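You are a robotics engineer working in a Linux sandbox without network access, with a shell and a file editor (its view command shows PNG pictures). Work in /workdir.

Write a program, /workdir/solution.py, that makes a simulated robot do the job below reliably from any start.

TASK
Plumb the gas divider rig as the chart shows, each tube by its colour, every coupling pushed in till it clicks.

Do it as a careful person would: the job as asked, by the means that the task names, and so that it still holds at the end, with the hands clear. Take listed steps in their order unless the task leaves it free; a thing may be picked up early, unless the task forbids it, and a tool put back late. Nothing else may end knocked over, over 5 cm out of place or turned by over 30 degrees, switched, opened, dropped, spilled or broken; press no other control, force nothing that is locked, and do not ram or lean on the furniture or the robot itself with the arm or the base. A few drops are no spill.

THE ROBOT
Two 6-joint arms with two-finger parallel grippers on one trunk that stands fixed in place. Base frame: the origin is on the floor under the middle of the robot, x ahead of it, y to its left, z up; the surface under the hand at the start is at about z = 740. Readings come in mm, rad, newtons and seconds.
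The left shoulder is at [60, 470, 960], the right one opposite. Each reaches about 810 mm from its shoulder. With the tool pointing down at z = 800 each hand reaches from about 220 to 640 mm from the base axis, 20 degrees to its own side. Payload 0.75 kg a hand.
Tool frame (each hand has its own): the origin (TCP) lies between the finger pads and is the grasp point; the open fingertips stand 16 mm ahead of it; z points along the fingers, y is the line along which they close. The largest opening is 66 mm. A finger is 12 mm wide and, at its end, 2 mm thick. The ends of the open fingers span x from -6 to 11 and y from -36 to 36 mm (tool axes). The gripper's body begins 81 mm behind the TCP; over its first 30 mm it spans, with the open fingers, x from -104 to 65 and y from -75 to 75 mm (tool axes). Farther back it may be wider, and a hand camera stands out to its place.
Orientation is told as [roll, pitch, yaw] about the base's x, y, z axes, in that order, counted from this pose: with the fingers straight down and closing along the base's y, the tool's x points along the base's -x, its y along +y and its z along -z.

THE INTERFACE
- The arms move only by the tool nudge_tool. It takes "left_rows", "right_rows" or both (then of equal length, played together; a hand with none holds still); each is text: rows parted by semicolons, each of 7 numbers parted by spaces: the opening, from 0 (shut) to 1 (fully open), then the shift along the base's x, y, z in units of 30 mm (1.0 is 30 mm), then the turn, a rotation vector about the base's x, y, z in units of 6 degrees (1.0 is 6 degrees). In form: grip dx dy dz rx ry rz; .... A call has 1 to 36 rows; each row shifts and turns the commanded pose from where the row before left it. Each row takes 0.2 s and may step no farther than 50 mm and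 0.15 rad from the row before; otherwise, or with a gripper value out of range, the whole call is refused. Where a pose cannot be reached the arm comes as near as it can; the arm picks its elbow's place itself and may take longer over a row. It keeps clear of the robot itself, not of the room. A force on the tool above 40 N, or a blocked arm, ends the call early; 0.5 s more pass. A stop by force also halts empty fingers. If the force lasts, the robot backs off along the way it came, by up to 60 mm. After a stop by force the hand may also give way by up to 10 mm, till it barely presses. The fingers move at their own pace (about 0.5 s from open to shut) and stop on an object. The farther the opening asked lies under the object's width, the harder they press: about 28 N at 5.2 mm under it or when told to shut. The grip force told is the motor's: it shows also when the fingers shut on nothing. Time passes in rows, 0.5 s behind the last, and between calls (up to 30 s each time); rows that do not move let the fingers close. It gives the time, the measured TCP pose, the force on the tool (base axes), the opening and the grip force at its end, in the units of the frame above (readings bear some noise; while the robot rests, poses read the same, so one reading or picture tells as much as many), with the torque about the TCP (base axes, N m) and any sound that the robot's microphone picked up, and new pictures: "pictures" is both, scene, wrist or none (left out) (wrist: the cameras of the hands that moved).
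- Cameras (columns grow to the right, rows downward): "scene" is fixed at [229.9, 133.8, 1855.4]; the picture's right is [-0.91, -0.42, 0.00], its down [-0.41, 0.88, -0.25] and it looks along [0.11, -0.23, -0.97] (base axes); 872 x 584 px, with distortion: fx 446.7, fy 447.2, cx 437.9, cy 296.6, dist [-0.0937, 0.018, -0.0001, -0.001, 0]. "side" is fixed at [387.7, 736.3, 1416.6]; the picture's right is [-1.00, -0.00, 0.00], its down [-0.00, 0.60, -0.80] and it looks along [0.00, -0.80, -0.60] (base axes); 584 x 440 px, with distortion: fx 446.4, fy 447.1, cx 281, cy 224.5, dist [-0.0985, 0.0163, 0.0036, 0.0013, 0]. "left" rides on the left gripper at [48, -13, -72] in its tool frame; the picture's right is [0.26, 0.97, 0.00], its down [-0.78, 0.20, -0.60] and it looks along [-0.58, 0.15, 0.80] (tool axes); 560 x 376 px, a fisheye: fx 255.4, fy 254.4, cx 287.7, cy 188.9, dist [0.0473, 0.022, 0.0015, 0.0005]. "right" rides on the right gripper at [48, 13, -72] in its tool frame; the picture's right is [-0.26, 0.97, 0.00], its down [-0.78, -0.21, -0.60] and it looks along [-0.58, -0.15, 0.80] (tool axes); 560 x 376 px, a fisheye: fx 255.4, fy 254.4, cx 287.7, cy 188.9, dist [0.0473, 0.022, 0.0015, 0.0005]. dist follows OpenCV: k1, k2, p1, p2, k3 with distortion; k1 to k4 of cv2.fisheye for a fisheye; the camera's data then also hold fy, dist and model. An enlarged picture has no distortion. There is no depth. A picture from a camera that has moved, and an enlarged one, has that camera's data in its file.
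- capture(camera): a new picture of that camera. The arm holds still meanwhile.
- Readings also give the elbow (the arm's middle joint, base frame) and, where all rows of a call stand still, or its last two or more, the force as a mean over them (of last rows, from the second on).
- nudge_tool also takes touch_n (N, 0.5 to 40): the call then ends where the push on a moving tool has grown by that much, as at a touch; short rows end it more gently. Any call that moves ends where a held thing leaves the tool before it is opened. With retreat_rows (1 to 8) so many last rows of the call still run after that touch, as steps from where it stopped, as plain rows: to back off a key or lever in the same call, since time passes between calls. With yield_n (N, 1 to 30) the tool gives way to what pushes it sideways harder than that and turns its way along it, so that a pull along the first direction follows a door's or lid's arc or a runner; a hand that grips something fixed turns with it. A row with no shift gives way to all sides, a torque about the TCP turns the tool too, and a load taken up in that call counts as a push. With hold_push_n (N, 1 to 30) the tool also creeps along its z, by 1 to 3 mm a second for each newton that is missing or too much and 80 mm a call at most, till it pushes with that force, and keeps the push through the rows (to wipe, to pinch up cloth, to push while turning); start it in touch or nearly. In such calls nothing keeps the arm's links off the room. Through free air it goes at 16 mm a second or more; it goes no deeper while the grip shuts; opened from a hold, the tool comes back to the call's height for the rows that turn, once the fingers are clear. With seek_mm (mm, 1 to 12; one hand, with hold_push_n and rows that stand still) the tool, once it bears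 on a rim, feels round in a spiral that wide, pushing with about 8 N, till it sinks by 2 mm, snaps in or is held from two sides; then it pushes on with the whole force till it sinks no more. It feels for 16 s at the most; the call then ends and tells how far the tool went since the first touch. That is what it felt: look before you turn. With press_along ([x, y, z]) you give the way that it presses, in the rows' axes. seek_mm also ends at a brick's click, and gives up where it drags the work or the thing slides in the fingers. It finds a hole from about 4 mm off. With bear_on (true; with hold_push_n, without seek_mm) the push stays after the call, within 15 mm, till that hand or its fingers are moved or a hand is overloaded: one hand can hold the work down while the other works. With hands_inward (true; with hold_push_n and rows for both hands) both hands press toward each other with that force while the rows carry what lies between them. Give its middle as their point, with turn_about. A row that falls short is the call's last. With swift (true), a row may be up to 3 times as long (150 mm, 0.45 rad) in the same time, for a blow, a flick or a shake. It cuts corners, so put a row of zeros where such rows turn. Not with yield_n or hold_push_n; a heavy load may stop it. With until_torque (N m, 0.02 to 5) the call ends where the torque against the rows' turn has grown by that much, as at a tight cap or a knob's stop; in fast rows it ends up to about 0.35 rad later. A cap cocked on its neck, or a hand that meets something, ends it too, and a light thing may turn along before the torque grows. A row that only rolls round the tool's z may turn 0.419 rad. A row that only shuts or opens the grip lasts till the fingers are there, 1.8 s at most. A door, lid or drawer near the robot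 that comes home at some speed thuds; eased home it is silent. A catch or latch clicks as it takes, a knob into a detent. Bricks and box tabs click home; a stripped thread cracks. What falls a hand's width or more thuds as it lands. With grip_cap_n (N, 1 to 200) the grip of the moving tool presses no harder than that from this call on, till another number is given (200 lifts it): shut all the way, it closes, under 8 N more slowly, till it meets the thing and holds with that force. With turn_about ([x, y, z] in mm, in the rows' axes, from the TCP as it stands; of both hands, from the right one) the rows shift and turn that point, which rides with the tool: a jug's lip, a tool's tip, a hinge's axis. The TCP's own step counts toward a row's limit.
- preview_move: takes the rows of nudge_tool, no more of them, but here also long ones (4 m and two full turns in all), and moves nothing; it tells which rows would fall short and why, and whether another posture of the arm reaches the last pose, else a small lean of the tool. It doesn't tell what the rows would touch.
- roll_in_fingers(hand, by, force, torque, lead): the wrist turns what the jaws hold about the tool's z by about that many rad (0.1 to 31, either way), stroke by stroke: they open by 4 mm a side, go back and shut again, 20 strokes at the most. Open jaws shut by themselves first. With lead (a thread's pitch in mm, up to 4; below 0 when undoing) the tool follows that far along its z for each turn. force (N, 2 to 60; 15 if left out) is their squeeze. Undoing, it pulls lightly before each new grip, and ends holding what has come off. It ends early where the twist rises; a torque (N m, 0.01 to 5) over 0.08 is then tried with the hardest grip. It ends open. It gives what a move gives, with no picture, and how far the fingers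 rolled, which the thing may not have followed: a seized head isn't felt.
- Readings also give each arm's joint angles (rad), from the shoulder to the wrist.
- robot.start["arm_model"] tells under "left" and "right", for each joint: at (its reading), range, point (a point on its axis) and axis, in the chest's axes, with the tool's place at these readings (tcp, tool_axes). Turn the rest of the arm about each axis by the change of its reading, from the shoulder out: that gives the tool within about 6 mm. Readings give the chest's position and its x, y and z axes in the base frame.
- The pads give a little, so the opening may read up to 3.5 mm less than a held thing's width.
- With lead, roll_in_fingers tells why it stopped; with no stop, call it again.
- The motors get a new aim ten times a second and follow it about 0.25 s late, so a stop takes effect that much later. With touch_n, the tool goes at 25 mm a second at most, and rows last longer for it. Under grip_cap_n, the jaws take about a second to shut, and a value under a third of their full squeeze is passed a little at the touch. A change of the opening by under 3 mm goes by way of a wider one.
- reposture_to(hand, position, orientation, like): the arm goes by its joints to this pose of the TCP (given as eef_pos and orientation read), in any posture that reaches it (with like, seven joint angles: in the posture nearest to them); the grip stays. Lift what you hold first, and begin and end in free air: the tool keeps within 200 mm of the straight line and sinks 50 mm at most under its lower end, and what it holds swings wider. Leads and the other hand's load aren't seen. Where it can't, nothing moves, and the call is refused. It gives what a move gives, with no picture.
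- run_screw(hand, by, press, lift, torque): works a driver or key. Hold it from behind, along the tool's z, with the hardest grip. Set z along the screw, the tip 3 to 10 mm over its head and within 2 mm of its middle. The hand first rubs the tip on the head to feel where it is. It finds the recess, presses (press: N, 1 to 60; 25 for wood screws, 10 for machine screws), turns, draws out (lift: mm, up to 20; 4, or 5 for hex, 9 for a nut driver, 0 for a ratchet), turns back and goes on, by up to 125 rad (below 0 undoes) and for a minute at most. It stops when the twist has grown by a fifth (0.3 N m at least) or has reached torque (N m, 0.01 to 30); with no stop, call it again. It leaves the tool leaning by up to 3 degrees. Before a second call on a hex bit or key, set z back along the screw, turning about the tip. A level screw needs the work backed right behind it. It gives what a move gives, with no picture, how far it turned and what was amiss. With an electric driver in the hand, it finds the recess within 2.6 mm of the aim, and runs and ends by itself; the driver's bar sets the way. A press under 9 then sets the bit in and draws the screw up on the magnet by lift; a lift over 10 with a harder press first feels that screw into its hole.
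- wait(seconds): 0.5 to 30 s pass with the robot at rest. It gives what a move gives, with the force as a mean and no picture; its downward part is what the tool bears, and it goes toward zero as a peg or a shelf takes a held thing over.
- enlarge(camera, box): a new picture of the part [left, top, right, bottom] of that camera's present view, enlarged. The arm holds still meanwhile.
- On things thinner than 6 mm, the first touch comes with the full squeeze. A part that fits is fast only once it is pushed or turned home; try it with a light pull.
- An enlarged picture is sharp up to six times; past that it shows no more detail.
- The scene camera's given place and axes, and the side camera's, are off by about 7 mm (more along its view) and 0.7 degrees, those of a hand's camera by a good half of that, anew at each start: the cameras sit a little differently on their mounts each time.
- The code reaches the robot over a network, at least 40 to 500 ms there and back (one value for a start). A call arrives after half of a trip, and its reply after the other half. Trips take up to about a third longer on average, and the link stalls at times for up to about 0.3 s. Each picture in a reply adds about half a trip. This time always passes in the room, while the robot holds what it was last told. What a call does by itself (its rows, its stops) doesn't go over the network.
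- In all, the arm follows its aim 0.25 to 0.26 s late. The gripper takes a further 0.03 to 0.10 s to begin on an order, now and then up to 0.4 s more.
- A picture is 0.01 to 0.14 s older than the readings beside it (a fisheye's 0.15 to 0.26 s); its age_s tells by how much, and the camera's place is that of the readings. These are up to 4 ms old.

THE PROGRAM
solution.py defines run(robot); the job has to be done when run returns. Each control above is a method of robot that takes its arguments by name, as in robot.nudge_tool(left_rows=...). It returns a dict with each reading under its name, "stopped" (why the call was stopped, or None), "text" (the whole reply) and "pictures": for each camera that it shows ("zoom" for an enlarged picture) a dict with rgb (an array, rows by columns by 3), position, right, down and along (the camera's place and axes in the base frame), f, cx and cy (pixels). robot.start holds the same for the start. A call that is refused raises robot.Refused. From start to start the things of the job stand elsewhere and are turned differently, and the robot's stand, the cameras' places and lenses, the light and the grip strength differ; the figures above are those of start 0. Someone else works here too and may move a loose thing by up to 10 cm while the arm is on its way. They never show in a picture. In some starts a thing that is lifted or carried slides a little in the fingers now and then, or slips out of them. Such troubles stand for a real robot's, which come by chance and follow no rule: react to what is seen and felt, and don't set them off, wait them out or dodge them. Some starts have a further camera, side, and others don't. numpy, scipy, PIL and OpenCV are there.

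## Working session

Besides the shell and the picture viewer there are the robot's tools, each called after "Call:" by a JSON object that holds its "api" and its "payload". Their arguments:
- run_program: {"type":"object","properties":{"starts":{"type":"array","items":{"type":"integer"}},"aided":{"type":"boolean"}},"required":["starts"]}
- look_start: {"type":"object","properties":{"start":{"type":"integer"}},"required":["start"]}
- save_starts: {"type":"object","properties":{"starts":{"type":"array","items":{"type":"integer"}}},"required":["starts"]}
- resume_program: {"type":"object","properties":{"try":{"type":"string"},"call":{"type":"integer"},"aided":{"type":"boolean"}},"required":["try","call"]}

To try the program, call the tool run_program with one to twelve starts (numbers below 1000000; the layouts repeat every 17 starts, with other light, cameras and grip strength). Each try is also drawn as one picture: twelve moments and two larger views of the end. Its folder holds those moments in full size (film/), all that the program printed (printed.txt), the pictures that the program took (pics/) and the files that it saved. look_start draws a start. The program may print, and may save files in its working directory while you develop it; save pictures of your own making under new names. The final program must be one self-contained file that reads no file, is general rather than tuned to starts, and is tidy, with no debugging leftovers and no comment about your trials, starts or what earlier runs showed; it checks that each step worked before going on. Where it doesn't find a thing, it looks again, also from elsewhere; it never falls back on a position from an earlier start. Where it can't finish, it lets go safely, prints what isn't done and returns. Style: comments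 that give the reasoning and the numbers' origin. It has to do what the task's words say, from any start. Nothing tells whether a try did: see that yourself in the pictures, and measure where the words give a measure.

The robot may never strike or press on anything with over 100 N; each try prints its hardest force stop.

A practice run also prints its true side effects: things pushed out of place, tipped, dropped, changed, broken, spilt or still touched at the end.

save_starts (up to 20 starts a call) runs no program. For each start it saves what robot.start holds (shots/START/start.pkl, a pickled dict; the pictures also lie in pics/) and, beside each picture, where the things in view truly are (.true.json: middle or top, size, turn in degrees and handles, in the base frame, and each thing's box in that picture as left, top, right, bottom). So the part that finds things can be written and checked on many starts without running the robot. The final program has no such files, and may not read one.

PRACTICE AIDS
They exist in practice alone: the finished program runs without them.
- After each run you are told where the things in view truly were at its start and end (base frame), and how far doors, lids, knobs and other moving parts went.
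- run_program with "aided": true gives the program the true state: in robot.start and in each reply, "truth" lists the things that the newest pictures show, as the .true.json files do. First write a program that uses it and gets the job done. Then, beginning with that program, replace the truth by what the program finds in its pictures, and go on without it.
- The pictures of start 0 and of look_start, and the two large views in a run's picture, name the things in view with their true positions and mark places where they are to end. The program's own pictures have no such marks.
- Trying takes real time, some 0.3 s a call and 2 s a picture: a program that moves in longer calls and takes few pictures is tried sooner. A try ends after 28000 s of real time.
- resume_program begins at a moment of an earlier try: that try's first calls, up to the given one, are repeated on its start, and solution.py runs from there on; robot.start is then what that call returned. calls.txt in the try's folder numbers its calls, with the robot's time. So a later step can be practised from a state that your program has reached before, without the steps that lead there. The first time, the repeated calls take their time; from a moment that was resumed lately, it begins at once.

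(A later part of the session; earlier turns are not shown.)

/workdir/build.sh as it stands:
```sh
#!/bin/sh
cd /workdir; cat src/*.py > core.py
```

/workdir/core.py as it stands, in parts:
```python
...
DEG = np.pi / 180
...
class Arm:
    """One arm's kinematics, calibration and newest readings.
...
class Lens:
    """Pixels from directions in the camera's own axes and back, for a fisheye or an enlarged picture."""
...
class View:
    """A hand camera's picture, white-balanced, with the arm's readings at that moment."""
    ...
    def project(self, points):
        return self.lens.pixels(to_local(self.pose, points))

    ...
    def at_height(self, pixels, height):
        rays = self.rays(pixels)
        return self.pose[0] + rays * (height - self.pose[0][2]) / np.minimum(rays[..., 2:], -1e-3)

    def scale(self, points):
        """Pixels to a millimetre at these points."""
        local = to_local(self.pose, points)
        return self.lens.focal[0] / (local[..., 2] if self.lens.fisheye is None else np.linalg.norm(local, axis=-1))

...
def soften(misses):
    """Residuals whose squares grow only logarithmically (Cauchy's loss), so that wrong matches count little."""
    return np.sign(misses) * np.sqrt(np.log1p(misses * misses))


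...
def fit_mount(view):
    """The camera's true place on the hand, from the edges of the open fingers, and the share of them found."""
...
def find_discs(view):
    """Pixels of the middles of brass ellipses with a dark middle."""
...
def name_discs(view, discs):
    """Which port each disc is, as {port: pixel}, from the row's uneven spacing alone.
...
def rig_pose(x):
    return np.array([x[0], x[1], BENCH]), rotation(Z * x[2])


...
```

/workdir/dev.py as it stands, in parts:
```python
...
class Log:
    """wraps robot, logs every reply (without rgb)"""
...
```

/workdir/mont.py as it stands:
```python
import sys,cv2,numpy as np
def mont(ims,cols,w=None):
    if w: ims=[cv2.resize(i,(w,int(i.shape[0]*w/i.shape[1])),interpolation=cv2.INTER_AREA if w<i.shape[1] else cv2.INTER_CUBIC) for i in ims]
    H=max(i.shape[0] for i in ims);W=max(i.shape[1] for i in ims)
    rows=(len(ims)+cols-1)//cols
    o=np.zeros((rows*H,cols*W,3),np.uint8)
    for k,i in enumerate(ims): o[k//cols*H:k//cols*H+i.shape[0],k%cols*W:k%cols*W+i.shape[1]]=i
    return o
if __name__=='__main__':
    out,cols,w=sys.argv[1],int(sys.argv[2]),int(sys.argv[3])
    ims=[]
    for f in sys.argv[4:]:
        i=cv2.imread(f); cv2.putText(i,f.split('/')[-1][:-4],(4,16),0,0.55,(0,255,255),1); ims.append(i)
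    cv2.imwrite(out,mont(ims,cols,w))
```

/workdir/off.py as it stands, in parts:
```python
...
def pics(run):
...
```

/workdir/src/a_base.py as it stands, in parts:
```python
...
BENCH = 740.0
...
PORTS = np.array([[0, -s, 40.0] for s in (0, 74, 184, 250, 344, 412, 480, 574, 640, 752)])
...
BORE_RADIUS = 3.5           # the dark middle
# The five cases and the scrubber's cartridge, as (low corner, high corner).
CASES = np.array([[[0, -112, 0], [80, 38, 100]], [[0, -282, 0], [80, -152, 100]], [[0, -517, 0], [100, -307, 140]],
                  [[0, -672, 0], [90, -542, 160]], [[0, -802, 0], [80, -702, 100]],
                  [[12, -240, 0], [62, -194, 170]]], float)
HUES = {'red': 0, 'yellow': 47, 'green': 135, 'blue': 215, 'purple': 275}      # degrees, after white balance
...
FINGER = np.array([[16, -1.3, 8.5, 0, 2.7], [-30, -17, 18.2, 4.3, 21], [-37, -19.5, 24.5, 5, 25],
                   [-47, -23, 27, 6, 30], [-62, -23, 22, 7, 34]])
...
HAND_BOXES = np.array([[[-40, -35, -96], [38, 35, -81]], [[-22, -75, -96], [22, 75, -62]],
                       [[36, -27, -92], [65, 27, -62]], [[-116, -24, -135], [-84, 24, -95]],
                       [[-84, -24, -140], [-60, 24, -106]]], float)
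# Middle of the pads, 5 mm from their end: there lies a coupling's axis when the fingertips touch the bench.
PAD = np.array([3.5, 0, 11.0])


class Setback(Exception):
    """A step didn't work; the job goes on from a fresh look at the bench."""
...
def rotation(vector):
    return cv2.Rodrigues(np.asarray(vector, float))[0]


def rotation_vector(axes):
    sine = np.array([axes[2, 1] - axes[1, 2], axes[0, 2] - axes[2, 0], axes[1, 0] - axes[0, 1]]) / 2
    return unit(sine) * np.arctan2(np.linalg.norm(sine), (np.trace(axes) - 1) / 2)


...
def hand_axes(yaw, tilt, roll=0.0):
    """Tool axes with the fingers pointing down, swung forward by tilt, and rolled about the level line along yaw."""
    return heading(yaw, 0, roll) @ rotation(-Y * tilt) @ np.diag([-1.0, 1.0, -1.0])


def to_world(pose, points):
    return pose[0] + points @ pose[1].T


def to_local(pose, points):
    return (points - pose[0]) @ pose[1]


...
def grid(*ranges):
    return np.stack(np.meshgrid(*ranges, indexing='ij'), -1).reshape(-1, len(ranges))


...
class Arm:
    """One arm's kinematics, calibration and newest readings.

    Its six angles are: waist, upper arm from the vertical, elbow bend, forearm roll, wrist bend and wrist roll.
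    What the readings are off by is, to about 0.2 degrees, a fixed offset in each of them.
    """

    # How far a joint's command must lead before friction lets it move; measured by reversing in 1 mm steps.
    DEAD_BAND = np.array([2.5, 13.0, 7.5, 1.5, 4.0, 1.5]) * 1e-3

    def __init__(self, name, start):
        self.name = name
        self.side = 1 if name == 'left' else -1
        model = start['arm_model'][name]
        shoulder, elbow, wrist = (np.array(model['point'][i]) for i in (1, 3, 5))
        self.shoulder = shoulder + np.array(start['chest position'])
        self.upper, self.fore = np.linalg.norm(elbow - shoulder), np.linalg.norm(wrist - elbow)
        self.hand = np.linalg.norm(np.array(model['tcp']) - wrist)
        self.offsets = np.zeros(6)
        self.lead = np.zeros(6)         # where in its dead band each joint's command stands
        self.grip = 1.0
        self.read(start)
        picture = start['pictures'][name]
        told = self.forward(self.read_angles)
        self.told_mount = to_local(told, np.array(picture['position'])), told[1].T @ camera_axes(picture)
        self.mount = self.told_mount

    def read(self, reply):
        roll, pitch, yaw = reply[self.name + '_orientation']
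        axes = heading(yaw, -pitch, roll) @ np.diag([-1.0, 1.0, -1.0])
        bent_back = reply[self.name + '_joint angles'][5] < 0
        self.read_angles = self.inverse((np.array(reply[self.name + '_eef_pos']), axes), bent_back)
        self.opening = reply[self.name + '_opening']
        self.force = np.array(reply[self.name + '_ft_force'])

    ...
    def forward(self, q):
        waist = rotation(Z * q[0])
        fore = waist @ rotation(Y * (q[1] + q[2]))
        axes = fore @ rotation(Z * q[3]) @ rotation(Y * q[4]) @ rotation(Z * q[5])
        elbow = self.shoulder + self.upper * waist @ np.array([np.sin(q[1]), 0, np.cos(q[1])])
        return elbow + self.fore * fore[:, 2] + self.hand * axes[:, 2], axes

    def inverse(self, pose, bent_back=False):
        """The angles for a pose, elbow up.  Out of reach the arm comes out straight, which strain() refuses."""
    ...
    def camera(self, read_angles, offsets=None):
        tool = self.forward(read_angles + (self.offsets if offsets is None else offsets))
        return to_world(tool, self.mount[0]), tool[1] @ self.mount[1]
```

```bash
cd /workdir && cat > t4.py <<'E'
from off import *
import matplotlib; matplotlib.use('Agg'); import matplotlib.pyplot as plt
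E
python3 t4.py; cat > t4.py <<'E'
from off import *
def jac(a,q):
    p,R=a.forward(q);J=[]
    for d in np.eye(6)*1e-5:
        p2,R2=a.forward(q+d);J.append(np.r_[(p2-p)/1e3,rotation_vector(R2@R.T)]/1e-5)
    return np.array(J)
for run in ['runs/006_start3','runs/006_start8','runs/007_start15']:
    st,lg,P=pics(run)
    for h in('left','right'):
        a=Arm(h,st);cmd=a.forward(a.read_angles);D=[]
        for n,name,kw,r in lg:
            if h+'_rows' not in kw:continue
            for row in kw[h+'_rows'].split(';'):
                x=np.array(row.split(),float);cmd=(cmd[0]+30*x[1:4],rotation(x[4:]*6*DEG)@cmd[1])
            q0=a.read_angles;a.read(r);tau=-jac(a,a.read_angles)@np.r_[r[h+'_ft_force'],r[h+'_moment']];lead=(a.inverse(cmd)-a.read_angles)*1e3
            D.append(np.r_[lead,tau,(a.read_angles-q0)*1e3])
        if D:
            D=np.array(D);print(run,h)
            for d in D:print(' | '.join('%7.1f %5.1f %5.2f'%(d[12+i],d[i],d[6+i]) for i in range(6)))
E
python3 t4.py
```

```text
runs/006_start3 left
  856.4 -19.1  0.39 | -1164.3   7.0 -0.01 |  1815.2  19.6  3.61 |    30.8  23.7  0.14 |  -823.0 -36.7  2.06 |   844.6 -29.9 -0.02
 -191.3 -16.8 -0.28 |   180.5  39.6 -0.85 |  -119.7  -7.2 -3.82 |   -45.4  13.8 -0.39 |    79.6 -16.0 -1.65 |  -175.2 -23.5 -0.07
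  -53.7 -20.7 -0.34 |   286.3  39.8  2.25 |    97.6  -6.5  2.01 |     9.9  51.8 -0.11 |  -637.4 -23.4  0.21 |   382.8 -64.4 -0.01
 -320.2 -13.5 -0.37 |   -53.3   6.1 -2.91 |  -280.3 -15.5 -1.99 |    41.7  26.6 -0.05 |   456.8  -8.5  0.27 |  -256.7 -24.5 -0.00
 -227.7   0.4 -1.56 |   413.3  37.6 -0.26 |  -160.2 -39.3 -4.02 |   705.1 -12.6  0.85 |   -31.6  14.3 -2.35 | -1591.1   5.1  0.02
  -48.8  -3.9 -0.44 |   -94.5   0.7 -2.57 |  -399.8 -10.3 -3.01 |  -583.4   0.4  0.04 |   356.5  -2.2 -0.91 |   780.6  -2.5  0.02
   54.5  -3.9 -0.18 |   179.5  33.3  2.49 |    93.6 -23.7  1.81 |   200.4  16.7 -0.13 |  -533.0  10.2  0.18 |   234.5 -14.5  0.12
  789.5 -21.4  0.37 |  -910.6   5.8  0.27 |   764.4  24.0  4.05 |  -333.5  28.9  0.09 |   300.5 -28.1  2.83 |   631.7 -36.5  0.01
runs/006_start3 right
 -367.4   3.4 -0.28 |  -261.2  -1.8  0.54 |   858.7  -3.0  4.27 |   -50.1  -4.1 -0.00 |  -757.3  -9.2  2.12 |  -351.3   9.8 -0.00
 -144.8   6.2 -0.42 |    91.7  18.5 -0.78 |   -32.4 -13.2 -3.54 |    55.9  -4.8 -0.19 |    89.9  -1.6 -1.44 |  -160.3   7.9 -0.01
   80.6  14.7  0.15 |   284.2  22.0  1.85 |   135.6 -11.1  1.87 |   125.0 -27.6  0.08 |  -675.6  -5.9  0.29 |  -455.1  34.2  0.08
  392.4   9.6  0.46 |  -171.1  -4.2 -2.49 |  -174.2 -20.2 -1.97 |  -136.4 -14.1  0.13 |   452.6   3.0  0.27 |   414.4  11.3 -0.03
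  316.8  -3.2  1.62 |   422.6  18.0  0.02 |   -51.5 -28.9 -3.24 |  -856.9  12.6 -0.65 |  -153.5   8.1 -1.69 |  1881.6 -11.2 -0.07
   69.6  -0.1  0.25 |  -178.2 -16.0 -2.45 |  -335.8 -16.7 -2.14 |   699.4   8.1  0.01 |   383.0   7.1  0.01 |  -927.8  -5.6  0.00
  -56.3  -1.8 -0.42 |   226.2  15.2  2.29 |    86.8 -18.3  1.88 |  -241.2   1.1 -0.09 |  -582.6   8.9  0.29 |  -168.2  -6.0 -0.17
 -660.5   5.5 -0.32 |  -677.8   0.6 -0.09 |   374.2  -5.8  2.79 |   356.8  -6.7 -0.03 |   478.9  -1.8  2.17 |  -587.7  13.0  0.00
runs/006_start8 left
  706.4 -14.6  0.47 | -1051.4   1.6  0.63 |  1608.0  21.5  5.09 |    34.0  21.2  0.12 |  -727.2 -33.7  2.53 |   694.7 -26.3 -0.01
 -190.9 -12.9 -0.36 |   181.6  33.2 -0.99 |  -112.2 -12.7 -4.82 |   -43.2   9.1 -0.41 |    72.5  -6.2 -2.17 |  -177.1 -18.0 -0.08
  -57.6 -12.9 -0.55 |   286.4  33.5  1.68 |    86.9  -1.4  1.49 |    17.8  39.1 -0.05 |  -630.6 -20.6  0.11 |   367.3 -43.6  0.07
 -313.6 -12.5 -0.14 |   -51.9  -1.8 -3.52 |  -277.6 -13.1 -2.98 |    38.4  17.3 -0.08 |   457.0  -5.7 -0.08 |  -236.9 -23.6 -0.06
 -227.9   1.5 -2.13 |   411.8  31.4 -0.66 |  -163.2 -33.9 -5.06 |   694.4 -11.1  0.96 |   -25.1  10.7 -2.87 | -1583.8  -1.6  0.02
  -50.2  -1.4 -0.48 |   -89.8 -10.5 -3.45 |  -393.3 -11.2 -2.98 |  -578.4  -3.3  0.01 |   350.2   0.3 -0.62 |   772.0  -0.4 -0.01
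   56.2  -3.2  0.42 |   181.8  20.0  2.69 |    67.6   1.4  2.41 |   194.1  19.5 -0.13 |  -512.3  -8.0  0.58 |   243.3 -21.4  0.05
  783.1 -13.8  0.46 |  -924.2   5.8  0.09 |   789.4  23.9  3.08 |  -324.9  22.9  0.18 |   286.1 -31.6  2.35 |   615.5 -26.5  0.03
runs/006_start8 right
 -183.8  -7.3 -0.22 |  -284.4  -3.4  0.45 |   568.9  -1.3  4.44 |   -52.1  -4.7 -0.13 |  -453.1  -2.9  2.16 |  -163.3  -5.4 -0.06
 -150.1   0.7 -0.13 |    87.1  21.5 -1.05 |   -26.0 -17.9 -4.59 |    57.4  -6.8 -0.02 |    93.2   1.3 -1.94 |  -170.9   3.1 -0.03
   87.5   2.4 -0.07 |   291.3  18.2  1.81 |   126.9  -7.1  1.76 |   113.2 -17.9  0.03 |  -671.2  -7.6  0.19 |  -439.5  13.9  0.07
  384.8   5.1  0.29 |  -169.3  -9.7 -2.75 |  -176.9 -13.6 -2.68 |  -127.5 -13.2  0.07 |   454.3  -0.1  0.06 |   394.3  11.3 -0.02
  310.9  -1.9  1.95 |   422.9  12.4 -0.22 |   -54.2 -19.9 -4.29 |  -860.8  17.4 -0.83 |  -151.2   3.1 -2.12 |  1883.5 -13.1 -0.05
   73.4  -2.6  0.28 |  -181.7 -18.2 -3.33 |  -330.7 -12.6 -2.94 |   703.6   8.8 -0.10 |   382.9   1.8 -0.02 |  -927.4  -8.1 -0.02
  -54.4  -6.3  0.22 |   227.1  12.2  2.38 |    80.9  -8.4  1.92 |  -244.5   4.7  0.15 |  -577.9  -1.1  0.14 |  -161.4 -14.9 -0.12
 -656.1  -3.3 -0.47 |  -677.5  -3.2  0.67 |   373.0   5.7  4.79 |   356.6  -2.5 -0.10 |   467.3  -0.2  3.16 |  -583.8  -0.1 -0.03
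runs/007_start15 left
   21.3   0.8  0.00 |    71.9  29.2  2.52 |   685.3 -24.2  2.29 |   661.1   1.3 -0.30 | -1007.2  10.3  0.26 |  -396.8  -4.1  0.08
   39.0  -3.0 -0.59 |   171.3  27.5  0.58 |   -80.7 -34.8 -3.04 |   102.5   0.7  0.43 |   -84.0  13.4 -2.00 |   -90.3  -8.5  0.07
   -4.7  -6.3  0.24 |    -0.6   2.4  0.28 |     1.7 -15.6  2.70 |     6.7   1.4 -0.30 |    -0.9  12.9  1.43 |   -13.8  -7.4  0.04
   -0.1  -0.1  1.20 |     0.1  -2.7 -0.05 |     5.3 -15.0  3.58 |    -0.5   2.0 -0.32 |    -0.2  13.0  2.00 |     2.0  -4.6  0.04
   -0.4   1.8  0.01 |    40.9  26.4  2.86 |     1.9 -31.1  1.53 |    88.1 -27.2 -0.18 |   -33.6  16.0 -0.22 |   -96.8  22.4  0.09
    0.4   3.2 -0.90 |     8.6  24.0 -0.66 |    -2.7 -33.1 -4.80 |   -50.0  -6.8  0.56 |    13.2  14.6 -2.08 |    47.7   4.7 -0.07
    1.5   3.1  0.50 |     0.9  -3.4 -2.31 |    -1.2 -33.2 -1.15 |    30.8 -12.8  0.35 |   -17.5  13.6 -0.09 |   -30.2  12.5  0.06
    0.7   2.4 -0.13 |     0.2  -8.9 -3.56 |    -2.0 -31.9 -2.24 |    -8.1 -15.6  0.33 |    14.7  14.6 -0.18 |    12.7  13.0 -0.04
    1.3  -3.6 -0.52 |    -1.0  23.2  1.19 |     0.6 -30.6 -1.25 |     4.4  -2.9  0.21 |   -19.2  11.2 -1.18 |    -3.6  -5.5  0.09
   -2.6  -2.9 -0.25 |     5.2  27.6  1.90 |     0.2 -31.6  0.28 |    22.6 -15.4 -0.02 |     5.2  19.1 -0.11 |   -34.5  13.6  0.06
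    0.1   1.8 -0.94 |     2.4  29.7  1.44 |    -1.5 -31.1 -2.14 |    -8.4 -21.5  0.21 |     1.7  17.4 -1.23 |    15.9  18.7  0.02
   -1.4   3.2  0.53 |     0.8  28.9  2.98 |    -0.7 -30.4  1.16 |    -0.1 -21.3 -0.06 |    -1.3  18.8 -0.14 |    -1.1  19.9  0.06
  -16.2  -1.1  0.74 |   -91.1 -12.8 -1.41 |    32.7 -12.5  3.77 |  -104.1  -9.3 -0.52 |    70.5   8.5  2.64 |   101.6   9.5 -0.05
  249.4   3.0  1.18 |  -162.9  -6.2 -1.17 |   311.5 -11.1  3.50 |   249.2   4.8 -0.21 |  -204.6   3.8  1.54 |  -131.8 -13.7  0.12
    2.7   2.1  0.08 |     0.4  28.3  1.05 |     1.3 -25.6 -1.26 |    46.8  -9.4  0.30 |     4.6  11.7 -0.25 |   -55.8   4.5  0.11
   -0.8  -2.1 -0.25 |     8.9  30.2  1.87 |    -0.1 -28.7  0.35 |     5.5 -32.1  0.01 |     1.3  10.2 -0.58 |    -4.2  29.8  0.09
    0.9  -3.0 -0.69 |     0.8  31.3  1.01 |    -1.6 -29.4 -1.79 |   -47.2  -7.8  0.12 |    -5.1   7.3 -1.25 |    50.5   4.7 -0.03
   33.6  -0.2 -0.20 |    35.7  28.7 -0.47 |   -59.0 -37.3 -4.37 |   -45.9 -11.6  0.48 |     1.2  19.7 -1.32 |    83.5   3.7 -0.06
    0.6  -6.8 -0.97 |     1.0   1.9 -3.07 |   -16.8 -27.6 -3.79 |   -22.9   8.9  0.36 |     6.9  15.6 -0.84 |     9.9 -11.7 -0.05
   -3.6  -5.1  0.79 |    -1.9  -2.3 -1.41 |     7.8 -12.6  2.90 |    23.2   7.2 -0.35 |    -4.5   8.3  1.24 |    -9.9 -14.9 -0.06
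    3.4  -2.3  0.65 |     0.4  -4.0 -1.06 |     3.6 -14.6  3.03 |     0.7  -0.7 -0.20 |     1.2  16.2  1.53 |    -7.5  -8.3  0.09
   14.9  -3.5 -0.05 |    10.9  24.2 -0.72 |   -34.3 -29.0 -4.70 |   -36.3  -6.5  0.52 |     0.9  18.6 -1.39 |    62.2  -7.4 -0.07
   -0.6  -8.7 -1.02 |     1.6  26.8  0.67 |    -0.6 -30.4 -1.95 |    -3.8 -11.2  0.19 |     1.0  18.7 -1.03 |   -11.1   4.2  0.03
   -2.4  -6.9 -1.08 |     0.9  28.4  0.76 |    -1.2 -30.4 -2.49 |   -12.8  -2.4  0.30 |     2.2  16.5 -1.09 |    18.6  -0.3  0.09
   -0.4  -1.9 -0.00 |    -0.2  30.3  1.64 |    -0.7 -29.8 -0.02 |    16.3  -7.6  0.09 |    -2.8  11.0 -0.54 |    -7.6  -2.9  0.10
    9.5  -0.3 -0.49 |    13.8  28.6 -0.43 |   -18.2 -32.6 -4.44 |   -45.5   3.0  0.44 |     4.6  15.6 -1.47 |    45.2 -11.6 -0.04
    3.0  -1.6 -0.06 |     0.4   2.7 -2.02 |    -1.6 -32.6 -2.58 |    29.5  -9.2  0.43 |    -6.2  11.4 -0.82 |   -28.1   0.9  0.10
   -0.5  -7.0 -0.88 |    -0.2  -2.3 -3.19 |    -3.3 -29.8 -3.35 |   -21.9  -5.7  0.21 |     5.0  18.5 -0.74 |    18.4   1.8 -0.13
   -1.0  -7.1  0.10 |    -0.3  -4.4 -1.20 |     6.5 -20.1  3.63 |     4.7  -2.4 -0.28 |    -2.4  11.9  1.37 |    -4.3   1.9  0.13
   -0.3  -2.6 -0.16 |    -0.9   1.9 -3.10 |    -0.1 -30.8 -3.53 |   -13.4   0.1  0.33 |    -0.7  14.0 -0.94 |    18.7  -1.5 -0.08
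    2.3  -0.7  0.33 |    -0.2   7.5 -2.29 |    -6.7 -34.9 -3.34 |    -3.6  -7.2  0.37 |     1.5  14.0 -0.84 |     7.3   6.5 -0.05
    4.5  -1.1 -0.46 |    -0.4  13.3 -2.16 |   -10.9 -34.9 -3.89 |   -17.1  -1.0  0.38 |     0.6  14.9 -1.10 |    21.2   0.6 -0.05
    4.3  -1.3 -0.74 |    -0.4  19.2 -2.38 |    -8.2 -37.8 -5.59 |   -20.8   8.9  0.55 |    -1.7  18.3 -1.71 |    24.5  -8.8 -0.06
   -0.3   2.9  0.81 |     1.3  23.5 -2.05 |    -4.0 -44.8 -8.03 |   -11.4   9.4  1.02 |     4.7  15.3 -2.32 |     7.6  -1.4 -0.05
    1.1   5.8  0.46 |     7.1  21.9 -2.60 |    -8.4 -47.6 -8.50 |   -11.2   9.8  1.02 |     3.5  13.7 -2.54 |    15.3  -1.6 -0.08
    8.1   1.7  0.14 |     8.7  18.9 -3.12 |   -15.4 -43.4 -7.51 |   -15.1  14.1  0.88 |    -0.0  15.7 -2.29 |    24.6 -11.2 -0.06
    1.8   3.8  0.43 |     6.6  17.9 -1.64 |   -12.3 -42.5 -8.16 |   -12.1  15.4  0.94 |     7.5  10.3 -2.82 |    10.8  -7.2 -0.07
    3.2   4.4  0.15 |     3.8  19.8 -1.83 |    -6.6 -47.3 -8.67 |    -9.9  14.5  1.14 |    -1.0  13.5 -3.12 |    14.5  -6.8  0.09
    2.8   5.4  0.30 |     5.9  19.6 -2.58 |   -11.4 -47.4 -9.41 |    -8.7  12.5  1.09 |     4.1  11.7 -3.18 |    12.8  -5.0 -0.05Traceback (most recent call last):
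  File "/workdir/t4.py", line 2, in <module>
    import matplotlib; matplotlib.use('Agg'); import matplotlib.pyplot as plt
    ^^^^^^^^^^^^^^^^^
ModuleNotFoundError: No module named 'matplotlib'
```

```bash
cd /workdir && sed -i "s/tau=-jac(a,a.read_angles)@np.r_\[r\[h+'_ft_force'\],r\[h+'_moment'\]\]/J=jac(a,a.read_angles)[:,:3].T;tau=np.r_[-np.linalg.solve(J[:,:3],J@J.T@np.array(r[h+'_ft_force'])),r[h+'_moment']]/" t4.py && python3 t4.py | cut -c1-130 | tail -58
```

```text
runs/006_start8 left
  706.4 -14.6  0.66 | -1051.4   1.6 -0.85 |  1608.0  21.5  7.39 |    34.0  21.2  0.20 |  -727.2 -33.7  0.35 |   694.7 -26.3  0.02
 -190.9 -12.9 -0.62 |   181.6  33.2  0.19 |  -112.2 -12.7 -6.89 |   -43.2   9.1 -0.10 |    72.5  -6.2 -0.39 |  -177.1 -18.0 -0.08
  -57.6 -12.9 -0.54 |   286.4  33.5  1.91 |    86.9  -1.4  2.13 |    17.8  39.1  0.11 |  -630.6 -20.6  0.36 |   367.3 -43.6  0.05
 -313.6 -12.5 -0.22 |   -51.9  -1.8 -3.71 |  -277.6 -13.1 -3.71 |    38.4  17.3 -0.27 |   457.0  -5.7 -0.31 |  -236.9 -23.6 -0.07
 -227.9   1.5 -2.57 |   411.8  31.4  0.44 |  -163.2 -33.9 -7.57 |   694.4 -11.1 -0.34 |   -25.1  10.7  0.07 | -1583.8  -1.6 -0.18
  -50.2  -1.4 -0.47 |   -89.8 -10.5 -3.20 |  -393.3 -11.2 -3.69 |  -578.4  -3.3 -0.07 |   350.2   0.3 -0.12 |   772.0  -0.4 -0.02
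   56.2  -3.2  0.59 |   181.8  20.0  2.76 |    67.6   1.4  3.51 |   194.1  19.5  0.32 |  -512.3  -8.0  0.22 |   243.3 -21.4  0.15
  783.1 -13.8  0.69 |  -924.2   5.8 -1.55 |   789.4  23.9  3.95 |  -324.9  22.9 -0.01 |   286.1 -31.6 -0.41 |   615.5 -26.5  0.04
runs/006_start8 right
 -183.8  -7.3 -0.36 |  -284.4  -3.4 -0.75 |   568.9  -1.3  6.61 |   -52.1  -4.7 -0.07 |  -453.1  -2.9  0.46 |  -163.3  -5.4 -0.07
 -150.1   0.7 -0.23 |    87.1  21.5  0.17 |   -26.0 -17.9 -6.41 |    57.4  -6.8 -0.04 |    93.2   1.3 -0.34 |  -170.9   3.1 -0.03
   87.5   2.4  0.03 |   291.3  18.2  2.02 |   126.9  -7.1  2.44 |   113.2 -17.9 -0.12 |  -671.2  -7.6  0.35 |  -439.5  13.9  0.09
  384.8   5.1  0.35 |  -169.3  -9.7 -3.00 |  -176.9 -13.6 -3.38 |  -127.5 -13.2  0.31 |   454.3  -0.1 -0.33 |   394.3  11.3 -0.01
  310.9  -1.9  2.62 |   422.9  12.4  0.53 |   -54.2 -19.9 -6.00 |  -860.8  17.4  0.39 |  -151.2   3.1  0.05 |  1883.5 -13.1  0.18
   73.4  -2.6  0.26 |  -181.7 -18.2 -3.55 |  -330.7 -12.6 -3.74 |   703.6   8.8  0.35 |   382.9   1.8 -0.30 |  -927.4  -8.1  0.05
  -54.4  -6.3 -0.03 |   227.1  12.2  2.61 |    80.9  -8.4  2.65 |  -244.5   4.7 -0.32 |  -577.9  -1.1  0.21 |  -161.4 -14.9 -0.24
 -656.1  -3.3 -0.65 |  -677.5  -3.2 -1.48 |   373.0   5.7  6.06 |   356.6  -2.5  0.05 |   467.3  -0.2 -0.48 |  -583.8  -0.1 -0.02
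runs/007_start15 left
   21.3   0.8  0.27 |    71.9  29.2  2.66 |   685.3 -24.2  2.98 |   661.1   1.3  0.25 | -1007.2  10.3  0.17 |  -396.8  -4.1  0.22
   39.0  -3.0 -0.69 |   171.3  27.5  1.23 |   -80.7 -34.8 -3.62 |   102.5   0.7  0.29 |   -84.0  13.4  0.06 |   -90.3  -8.5  0.24
   -4.7  -6.3  0.42 |    -0.6   2.4 -0.10 |     1.7 -15.6  3.27 |     6.7   1.4 -0.18 |    -0.9  12.9  0.08 |   -13.8  -7.4 -0.06
   -0.1  -0.1  1.68 |     0.1  -2.7 -0.54 |     5.3 -15.0  4.60 |    -0.5   2.0  0.00 |    -0.2  13.0  0.00 |     2.0  -4.6  0.05
   -0.4   1.8  0.26 |    40.9  26.4  3.08 |     1.9 -31.1  1.89 |    88.1 -27.2  0.26 |   -33.6  16.0  0.08 |   -96.8  22.4  0.25
    0.4   3.2 -1.62 |     8.6  24.0 -0.29 |    -2.7 -33.1 -6.17 |   -50.0  -6.8 -0.23 |    13.2  14.6 -0.01 |    47.7   4.7 -0.21
    1.5   3.1  0.83 |     0.9  -3.4 -2.11 |    -1.2 -33.2 -0.81 |    30.8 -12.8  0.28 |   -17.5  13.6  0.07 |   -30.2  12.5  0.23
    0.7   2.4 -0.19 |     0.2  -8.9 -3.57 |    -2.0 -31.9 -2.47 |    -8.1 -15.6 -0.03 |    14.7  14.6 -0.05 |    12.7  13.0 -0.06
    1.3  -3.6 -0.49 |    -1.0  23.2  1.62 |     0.6 -30.6 -1.41 |     4.4  -2.9  0.24 |   -19.2  11.2  0.08 |    -3.6  -5.5  0.24
   -2.6  -2.9 -0.52 |     5.2  27.6  1.77 |     0.2 -31.6 -0.15 |    22.6 -15.4 -0.34 |     5.2  19.1  0.03 |   -34.5  13.6 -0.13
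    0.1   1.8 -1.54 |     2.4  29.7  1.50 |    -1.5 -31.1 -3.23 |    -8.4 -21.5 -0.38 |     1.7  17.4 -0.05 |    15.9  18.7 -0.19
   -1.4   3.2  0.65 |     0.8  28.9  3.13 |    -0.7 -30.4  1.37 |    -0.1 -21.3  0.12 |    -1.3  18.8  0.11 |    -1.1  19.9  0.14
  -16.2  -1.1  0.98 |   -91.1 -12.8 -2.29 |    32.7 -12.5  4.64 |  -104.1  -9.3 -0.30 |    70.5   8.5 -0.12 |   101.6   9.5 -0.22
  249.4   3.0  2.12 |  -162.9  -6.2 -1.34 |   311.5 -11.1  4.34 |   249.2   4.8  0.25 |  -204.6   3.8  0.05 |  -131.8 -13.7  0.28
    2.7   2.1 -0.22 |     0.4  28.3  0.99 |     1.3 -25.6 -1.66 |    46.8  -9.4 -0.37 |     4.6  11.7  0.04 |   -55.8   4.5 -0.09
   -0.8  -2.1 -0.10 |     8.9  30.2  2.09 |    -0.1 -28.7  0.45 |     5.5 -32.1  0.25 |     1.3  10.2  0.02 |    -4.2  29.8  0.25
    0.9  -3.0 -0.90 |     0.8  31.3  1.33 |    -1.6 -29.4 -1.98 |   -47.2  -7.8  0.27 |    -5.1   7.3 -0.03 |    50.5   4.7  0.12
   33.6  -0.2 -0.83 |    35.7  28.7 -0.33 |   -59.0 -37.3 -5.12 |   -45.9 -11.6 -0.17 |     1.2  19.7 -0.06 |    83.5   3.7 -0.16
    0.6  -6.8 -1.53 |     1.0   1.9 -3.08 |   -16.8 -27.6 -4.49 |   -22.9   8.9 -0.27 |     6.9  15.6 -0.09 |     9.9 -11.7 -0.21
   -3.6  -5.1  1.44 |    -1.9  -2.3 -1.48 |     7.8 -12.6  3.71 |    23.2   7.2  0.34 |    -4.5   8.3  0.04 |    -9.9 -14.9  0.13
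    3.4  -2.3  1.17 |     0.4  -4.0 -1.35 |     3.6 -14.6  3.56 |     0.7  -0.7 -0.10 |     1.2  16.2  0.05 |    -7.5  -8.3  0.05
   14.9  -3.5 -0.72 |    10.9  24.2 -0.57 |   -34.3 -29.0 -5.51 |   -36.3  -6.5 -0.19 |     0.9  18.6 -0.05 |    62.2  -7.4 -0.19
   -0.6  -8.7 -1.43 |     1.6  26.8  0.84 |    -0.6 -30.4 -2.44 |    -3.8 -11.2 -0.15 |     1.0  18.7  0.04 |   -11.1   4.2 -0.05
   -2.4  -6.9 -1.64 |     0.9  28.4  0.79 |    -1.2 -30.4 -3.29 |   -12.8  -2.4 -0.37 |     2.2  16.5 -0.05 |    18.6  -0.3 -0.11
   -0.4  -1.9  0.19 |    -0.2  30.3  1.87 |    -0.7 -29.8  0.12 |    16.3  -7.6  0.25 |    -2.8  11.0  0.08 |    -7.6  -2.9  0.26
    9.5  -0.3 -1.24 |    13.8  28.6 -0.37 |   -18.2 -32.6 -5.49 |   -45.5   3.0 -0.30 |     4.6  15.6 -0.14 |    45.2 -11.6 -0.22
    3.0  -1.6  0.08 |     0.4   2.7 -1.71 |    -1.6 -32.6 -2.56 |    29.5  -9.2  0.24 |    -6.2  11.4  0.12 |   -28.1   0.9  0.25
   -0.5  -7.0 -1.43 |    -0.2  -2.3 -3.17 |    -3.3 -29.8 -3.96 |   -21.9  -5.7 -0.20 |     5.0  18.5 -0.08 |    18.4   1.8 -0.26
   -1.0  -7.1  0.87 |    -0.3  -4.4 -1.29 |     6.5 -20.1  4.53 |     4.7  -2.4  0.23 |    -2.4  11.9  0.11 |    -4.3   1.9  0.28
   -0.3  -2.6 -0.36 |    -0.9   1.9 -2.87 |    -0.1 -30.8 -3.79 |   -13.4   0.1  0.17 |    -0.7  14.0 -0.01 |    18.7  -1.5  0.00
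    2.3  -0.7  0.17 |    -0.2   7.5 -2.13 |    -6.7 -34.9 -3.65 |    -3.6  -7.2  0.13 |     1.5  14.0 -0.05 |     7.3   6.5  0.01
    4.5  -1.1 -0.94 |    -0.4  13.3 -2.08 |   -10.9 -34.9 -4.61 |   -17.1  -1.0 -0.15 |     0.6  14.9 -0.09 |    21.2   0.6 -0.14
    4.3  -1.3 -1.51 |    -0.4  19.2 -2.20 |    -8.2 -37.8 -6.66 |   -20.8   8.9 -0.29 |    -1.7  18.3 -0.04 |    24.5  -8.8 -0.23
   -0.3   2.9 -0.06 |     1.3  23.5 -1.75 |    -4.0 -44.8 -9.38 |   -11.4   9.4 -0.28 |     4.7  15.3 -0.03 |     7.6  -1.4 -0.21
    1.1   5.8 -0.50 |     7.1  21.9 -2.24 |    -8.4 -47.6 -9.93 |   -11.2   9.8 -0.29 |     3.5  13.7  0.00 |    15.3  -1.6 -0.25
    8.1   1.7 -0.63 |     8.7  18.9 -2.73 |   -15.4 -43.4 -8.68 |   -15.1  14.1 -0.19 |    -0.0  15.7  0.05 |    24.6 -11.2 -0.17
    1.8   3.8 -0.44 |     6.6  17.9 -1.18 |   -12.3 -42.5 -9.60 |   -12.1  15.4 -0.14 |     7.5  10.3 -0.01 |    10.8  -7.2 -0.16
    3.2   4.4 -0.58 |     3.8  19.8 -1.32 |    -6.6 -47.3 -10.19 |    -9.9  14.5 -0.16 |    -1.0  13.5  0.03 |    14.5  -6.8  0.02
    2.8   5.4 -0.69 |     5.9  19.6 -2.14 |   -11.4 -47.4 -11.18 |    -8.7  12.5 -0.25 |     4.1  11.7 -0.06 |    12.8  -5.0 -0.20
```

```bash
cd /workdir && cat > src/c_motion.py <<'E'

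# ---------------------------------------------------------------------------------------------------------------
# Moving

def hand_points(opening):
    """Points over the hand's surface, in the tool frame."""
    points = [grid(*[np.linspace(a, b, 2 + int((b - a) / 20)) for a, b in box.T]) for box in HAND_BOXES]
    for side, (a, b) in itertools.product((1, -1), zip(FINGER, FINGER[1:])):
        points += [grid(s[1:3], side * (s[3:5] + opening / 2), s[:1]) for s in np.linspace(a, b, 3)]
    return np.vstack(points)


HAND_POINTS = hand_points(PICK_OPENING)


def case_distance(rig, points):
    """How far each point is from the nearest case."""
    local = to_local(rig, points)[..., None, :]
    return np.linalg.norm(np.maximum(np.maximum(CASES[:, 0] - local, local - CASES[:, 1]), 0), axis=-1).min(-1)


def clearance(rig, pose):
    """Room to spare round the hand.  The fingers, which the camera watches, get 4 mm; the rest gets 10 mm."""
    points, body = to_world(pose, HAND_POINTS), HAND_POINTS[:, 2] < -60
    return min((case_distance(rig, points) - np.where(body, 10, 4)).min(), points[body, 2].min() - BENCH - 14)


def ramp(value, start, end):
    return max(0.0, (value / DEG - start) / (end - start))


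class Hand(Arm):
    """An arm together with the calls that move it and look through its camera."""

    def __init__(self, robot, name):
        super().__init__(name, robot.start)
        self.robot = robot
        self.grip = min(1.0, self.opening / FULL_OPENING)
        # A joint moves only once its command leads by its band, which friction sets.  These first values come from
        # reversing in 1 mm steps; they change with the load, so each short reversal measures them anew.
        self.band = np.array([3.0, 15.0, 8.5, 2.0, 3.5, 1.5]) * 1e-3
        self.usual_band = self.band.copy()
        self.lead = np.zeros(6)
        self.clicked = False

    def strain(self, angles):
        """0 for an easy posture, 1 at the edge of the reach, of a joint's range, or of the wrist's dead point."""
        q = angles - self.offsets
        return max(ramp(q[1], 68, 78.5), ramp(q[2], 40, 16), ramp(abs(q[3]), 120, 160), ramp(q[4], 24, 11),
                   ramp(q[4], 108, 122), ramp(abs(q[5]), 130, 168))

    def route(self, start, poses, pace=30.0):
        """Joint angles, one set per row, that take the TCP from the start angles in straight lines through the poses.

        The wrist's joints turn evenly, so that the way between two good postures never crosses its dead point.
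        """
        route = [start]
        for pose in poses:
            first, last = route[-1], self.inverse(pose)
            origin = self.forward(first)[0]
            count = int(max(np.linalg.norm(pose[0] - origin), 300 * abs(last - first).max()) / pace) + 1
            for share in np.arange(1, count) / count:
                q = first + share * (last - first)
                for _ in range(5):
                    q[:3] += 0.7 * (self.inverse((origin + share * (pose[0] - origin), self.forward(q)[1])) - q)[:3]
                route.append(q)
            route.append(last)
        return route[1:]

    def passable(self, rig, route):
        """Whether a route is in reach and clear of the rig.  It may begin in a tight spot if it gets no tighter."""
        strains = [self.strain(q) for q in route]
        gaps = [clearance(rig, self.forward(q)) for q in route]
        return max(strains) <= max(1.15, strains[0]) and min(gaps) >= min(-1.0, gaps[0])

    def play(self, aims, rest, **options):
        """Takes the command through these joint aims, holds it for some rows, and gives the last reply."""
        poses = [self.forward(q) for q in [self.read_angles + self.lead] + aims]
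        steps = []
        for a, b in zip(poses, poses[1:]):
            shift, turn = b[0] - a[0], rotation_vector(b[1] @ a[1].T)
            parts = int(max(np.linalg.norm(shift) / 45, np.linalg.norm(turn) / 0.14)) + 1
            steps += [np.r_[shift / 30, turn / (6 * DEG)] / parts] * parts
        rows = [' '.join('%.5f' % v for v in (self.grip, *step)) for step in steps + [np.zeros(6)] * rest]
        while rows:
            reply = self.robot.nudge_tool(**{self.name + '_rows': ';'.join(rows[:36])}, **options)
            rows = [] if reply['stopped'] else rows[36:]
            self.read(reply)
            self.clicked |= any(sound in str(reply.get('heard')) for sound in ('snap', 'click'))
        return reply

    def follow(self, route, rest=1, touching=False, **options):
        """Moves along a route, each joint's command leading by its band.  A stop raises Setback."""
        before, old_lead = self.read_angles, self.lead
        lead, turned_at, aims = self.lead, self.angles, []
        for q in route:
            moving = abs(q - turned_at) > 1e-3
            lead = np.where(moving, self.band * np.sign(q - turned_at), lead)
            turned_at = np.where(moving, q, turned_at)
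            aims.append(q - self.offsets + lead)
        reply = self.play(aims, rest, **options)
        moved, trailing = self.read_angles - before, aims[-1] - self.read_angles
        way = np.sign(lead)
        at_edge = (moved * way > 1.5e-3) | (trailing * way > self.band)
        if not touching and not reply['stopped'] and abs(moved[:3]).max() < 0.15:
            reversed_now = at_edge & (old_lead * way < -0.9 * self.band)
            measured = np.clip((trailing * way + self.band) / 2, 0.5 * self.usual_band, 1.6 * self.usual_band)
            self.band = np.where(reversed_now, measured, self.band)
        self.lead = trailing if touching else np.where(at_edge, way * self.band, trailing.clip(-self.band, self.band))
        print('   ', getattr(self.robot, 'n', 0), self.name, self.pose[0].round(1), 'err', (self.pose[0] - self.forward(route[-1])[0]).round(1), (rotation_vector(self.pose[1] @ self.forward(route[-1])[1].T) / DEG).round(1), 'q', (self.read_angles / DEG).round().astype(int), 'dq', ((self.angles - route[-1]) * 1e3).round().astype(int), 'band', (self.band * 1e3).round().astype(int), 'F', self.force, self.opening, reply['stopped'] or '', reply.get('heard', ''), reply['time'], flush=True)  #D
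        if reply['stopped']:
            self.lead = np.zeros(6)
            raise Setback('the %s arm stopped: %s' % (self.name, reply['stopped']))
        return reply

    def move(self, *poses, pace=30.0, **options):
        return self.follow(self.route(self.angles, poses, pace), **options)

    def travel(self, rig, pose, **options):
        """Goes through free air: straight if that is clear of the rig, else drawn back and up on the way."""
        here = self.pose
        for lift in (None, [-50, 0, 30], [-90, 0, 100]):
            detour = [] if lift is None else [(here[0] + lift, here[1]), (pose[0] + lift, pose[1])]
            route = self.route(self.angles, detour + [pose])
            if self.passable(rig, [self.angles] + route):
                return self.follow(route, **options)
        raise Setback('no clear way for the %s arm' % self.name)

    def set_grip(self, opening):
        self.grip = opening / FULL_OPENING
        self.play([], 1)

    def stand_aside(self, rig=None):
        """To its own side of the bench, high enough to pass over the rig and out of the other arm's way."""
        pose = self.shoulder + [260, self.side * 30, 40], hand_axes(0, 0)
        if np.linalg.norm(self.pose[0] - pose[0]) > 40:
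            self.move(pose) if rig is None else self.travel(rig, pose)

    def look_from(self, rig, pose):
        # A fisheye picture is up to 0.26 s old and the arm follows 0.26 s late: two rows of rest cover both.
        options = dict(rest=2, pictures='wrist')
        reply = self.move(pose, **options) if rig is None else self.travel(rig, pose, **options)
        return View(self, reply['pictures'][self.name])

    def zoom(self, points):
        """An enlarged view that takes in these points."""
        local = to_local(self.camera(self.read_angles), points)
        pixels = self.lens.pixels(local)
        middle, half = (pixels.min(0) + pixels.max(0)) / 2, np.clip(np.ptp(pixels, axis=0).max() / 2, 45, 150)
        middle = middle.clip(half, self.lens.size - half)
        box = [int(v) for v in np.r_[middle - half, middle + half]]
        return View(self, self.robot.enlarge(camera=self.name, box=box)['pictures']['zoom'])

E
cat > src/d_survey.py <<'E'

# ---------------------------------------------------------------------------------------------------------------
# Calibration

class Survey:
    """Finds the rig, and both arms' joint offsets, from views of the ports in many postures."""

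    # TCP in the rig frame (y counted from the arm's own end of the row), and yaw toward the arm's own side, tilt and
    # roll in degrees.  They begin high and far off, and spread each joint over the range that the job uses.
    POSTURES = [(-220, 230, 200, -30, 25, 0), (-200, 60, 190, -10, 10, 0), (-170, 120, 140, -50, 30, -15),
                (-140, 190, 120, 20, 30, 20), (-150, 400, 120, 15, 35, 15), (-110, 330, 85, -15, 30, 0),
                (-110, 150, 85, -10, 25, -15)]

    def __init__(self, hands):
        self.hands = hands
        self.mounts = [hand.mount for hand in hands]
        self.sightings = []             # (view, {port: pixel})
        self.x = np.zeros(3 + 9 * len(hands))
        self.rig = None

    def _apply(self, x):
        """Parameters: the rig's place and yaw; then for each arm six offsets and a turn of its camera about the pads."""
        self.rig = rig_pose(x)
        for hand, mount, own in zip(self.hands, self.mounts, x[3:].reshape(-1, 9)):
            turn = rotation(own[6:])
            hand.offsets, hand.mount = own[:6].copy(), (PAD + turn @ (mount[0] - PAD), turn @ mount[1])
        for view, _ in self.sightings:
            view.place()

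    def _misses(self, x):
        """In mm at the ports."""
        self._apply(x)
        misses = []
        for view, named in self.sightings:
            ports = to_world(self.rig, PORTS[list(named)])
            misses.append((view.project(ports) - list(named.values())) / view.scale(ports)[:, None])
        return np.vstack(misses)

    def _adjust(self):
        spread = np.r_[1e3, 1e3, 3 * DEG, np.tile([2 * DEG] * 6 + [0.3 * DEG] * 3, len(self.hands))]
        for noise in (10.0, 1.0):
            self.x = least_squares(lambda x: np.r_[soften(self._misses(x).ravel() / noise), x / spread], self.x,
                                   x_scale=np.minimum(spread, 10), max_nfev=12).x
        return np.linalg.norm(self._misses(self.x), axis=1)

    def _match(self, view):
        """Names the discs by where the ports are expected; the whole row may be shifted by up to 30 mm."""
        discs, ports = find_discs(view), to_world(self.rig, PORTS)
        gaps = (discs[:, None] - view.project(ports)) / view.scale(ports)[:, None]
        best = {}
        for shift in sorted(gaps[np.linalg.norm(gaps, axis=2) < 30], key=np.linalg.norm):
            near = np.argwhere(np.linalg.norm(gaps - shift, axis=2) < 14)
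            best = max(best, {int(port): discs[disc] for disc, port in near}, key=len)
        return best

    def _find_row(self, hand):
        """Looks for the row of ports from well above everything on the bench."""
        for x, y, tilt in ((290, 130, 25), (330, 220, 15), (260, 60, 30), (350, 330, 25), (250, 200, 10)):
            pose = np.array([x, hand.side * y, BENCH + 240]), hand_axes(-hand.side * 25 * DEG, tilt * DEG)
            view = hand.look_from(None, pose)
            named = name_discs(view, find_discs(view))
            print('row', hand.name, sorted(named))  #D
            if named:
                self.sightings.append((view, named))
                if self.rig is None:
                    places = view.at_height(np.array(list(named.values())), BENCH + PORTS[0, 2])
                    self.x[:2] = np.median(places - PORTS[list(named)], 0)[:2]
                self._adjust()
                return
        raise Setback("the %s camera doesn't find the rig's ports" % hand.name)

    def _tour(self, hand):
        for x, y, z, yaw, tilt, roll in self.POSTURES:
            place = np.array([x, -y if hand.side > 0 else PORTS[-1, 1] + y, z])
            axes = hand_axes(hand.side * yaw * DEG, tilt * DEG, -hand.side * roll * DEG)
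            pose = to_world(self.rig, place), self.rig[1] @ axes
            if hand.strain(hand.inverse(pose)) > 1 or clearance(self.rig, pose) < 15:
                print('skip posture', x, y, z, hand.strain(hand.inverse(pose)), clearance(self.rig, pose))  #D
                continue
            view = hand.look_from(self.rig, pose)
            named = self._match(view)
            if named:
                self.sightings.append((view, named))
                before = np.linalg.norm(self._misses(self.x), axis=1)[-len(named):].round(1)  #D
                self._adjust()
                print('posture', sorted(named), before, self.x[:2].round(1), (self.x[2:] / DEG).round(1))  #D

    def run(self):
        for hand in self.hands:
            hand.grip = 0.0             # shut fingers hide the least
            self._find_row(hand)
            self._tour(hand)
            hand.stand_aside(self.rig)
        renamed = [(view, self._match(view)) for view, _ in self.sightings]
        self.sightings = [sighting for sighting in renamed if sighting[1]]
        misses = self._adjust()
        counts = [sum(len(named) for view, named in self.sightings if view.arm is hand) for hand in self.hands]
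        print('survey', counts, np.percentile(misses, [50, 90, 100]).round(2), self.x[:2].round(1), (self.x[2:] / DEG).round(2))  #D
        if min(counts) < 14 or np.median(misses) > 2.5:
            raise Setback("the views of the ports don't agree")
        return self.rig

E
python3 - <<'E'
import re
s=open('/workdir/src/a_base.py').read()
s=s.replace('''    # How far a joint's command must lead before friction lets it move; measured by reversing in 1 mm steps.
    DEAD_BAND = np.array([2.5, 13.0, 7.5, 1.5, 4.0, 1.5]) * 1e-3

''','')
s=s.replace('''        self.lead = np.zeros(6)         # where in its dead band each joint's command stands
        self.grip = 1.0
''','')
s=s.replace('''        self.mount = self.told_mount
''','''        self.mount = self.told_mount
        self.lens = Lens(picture)
''')
s=s.replace('''PAD = np.array([3.5, 0, 11.0])
''','''PAD = np.array([3.5, 0, 11.0])
FULL_OPENING = 66.0
PICK_OPENING = 30.0         # 8 mm to spare on each side of a coupling
''')
s=s.replace('''# The five cases and the scrubber's cartridge, as (low corner, high corner).''','''# The five cases, the scrubber's cartridge and the room behind them with the chart, as (low corner, high corner).''')
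s=s.replace('''[[12, -240, 0], [62, -194, 170]]], float)''','''[[12, -240, 0], [62, -194, 170]], [[115, -900, 0], [400, 150, 400]]], float)''')
open('/workdir/src/a_base.py','w').write(s)
E
cat > tail_dev.py <<'E'

import sys; sys.path.insert(0,'/workdir')
from dev import Log
import time,pickle
def run(robot):
    sys.stdout=open('dbg.txt','w');np.set_printoptions(suppress=True,linewidth=250)
    robot=Log(robot);t=time.time()
    hands=[Hand(robot,h) for h in('left','right')]
    for h in hands:
        h.mount,f=fit_mount(View(h,robot.start['pictures'][h.name]));print(h.mount[0],f);h.stand_aside()
    s=Survey(hands);s.run();print('real',time.time()-t,time.process_time())
    pickle.dump(dict(rig=s.rig,**{h.name:(h.offsets,h.mount) for h in hands}),open('cal.pkl','wb'))
    for h in hands:
        for y in (390,260,130,30):
            y=h.side*y-70
            h.look_from(s.rig,(np.array([s.rig[0][0]-190,y,900]),hand_axes(-h.side*15*DEG,5*DEG,-h.side*DEG*(15 if abs(y)<110 else 0))))
        h.stand_aside(s.rig)
    print('real',time.time()-t,time.process_time())
    sys.stdout.flush()
E
./build.sh; cat core.py tail_dev.py > solution.py; python3 -c "import solution"
```

```text
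(no output)
```

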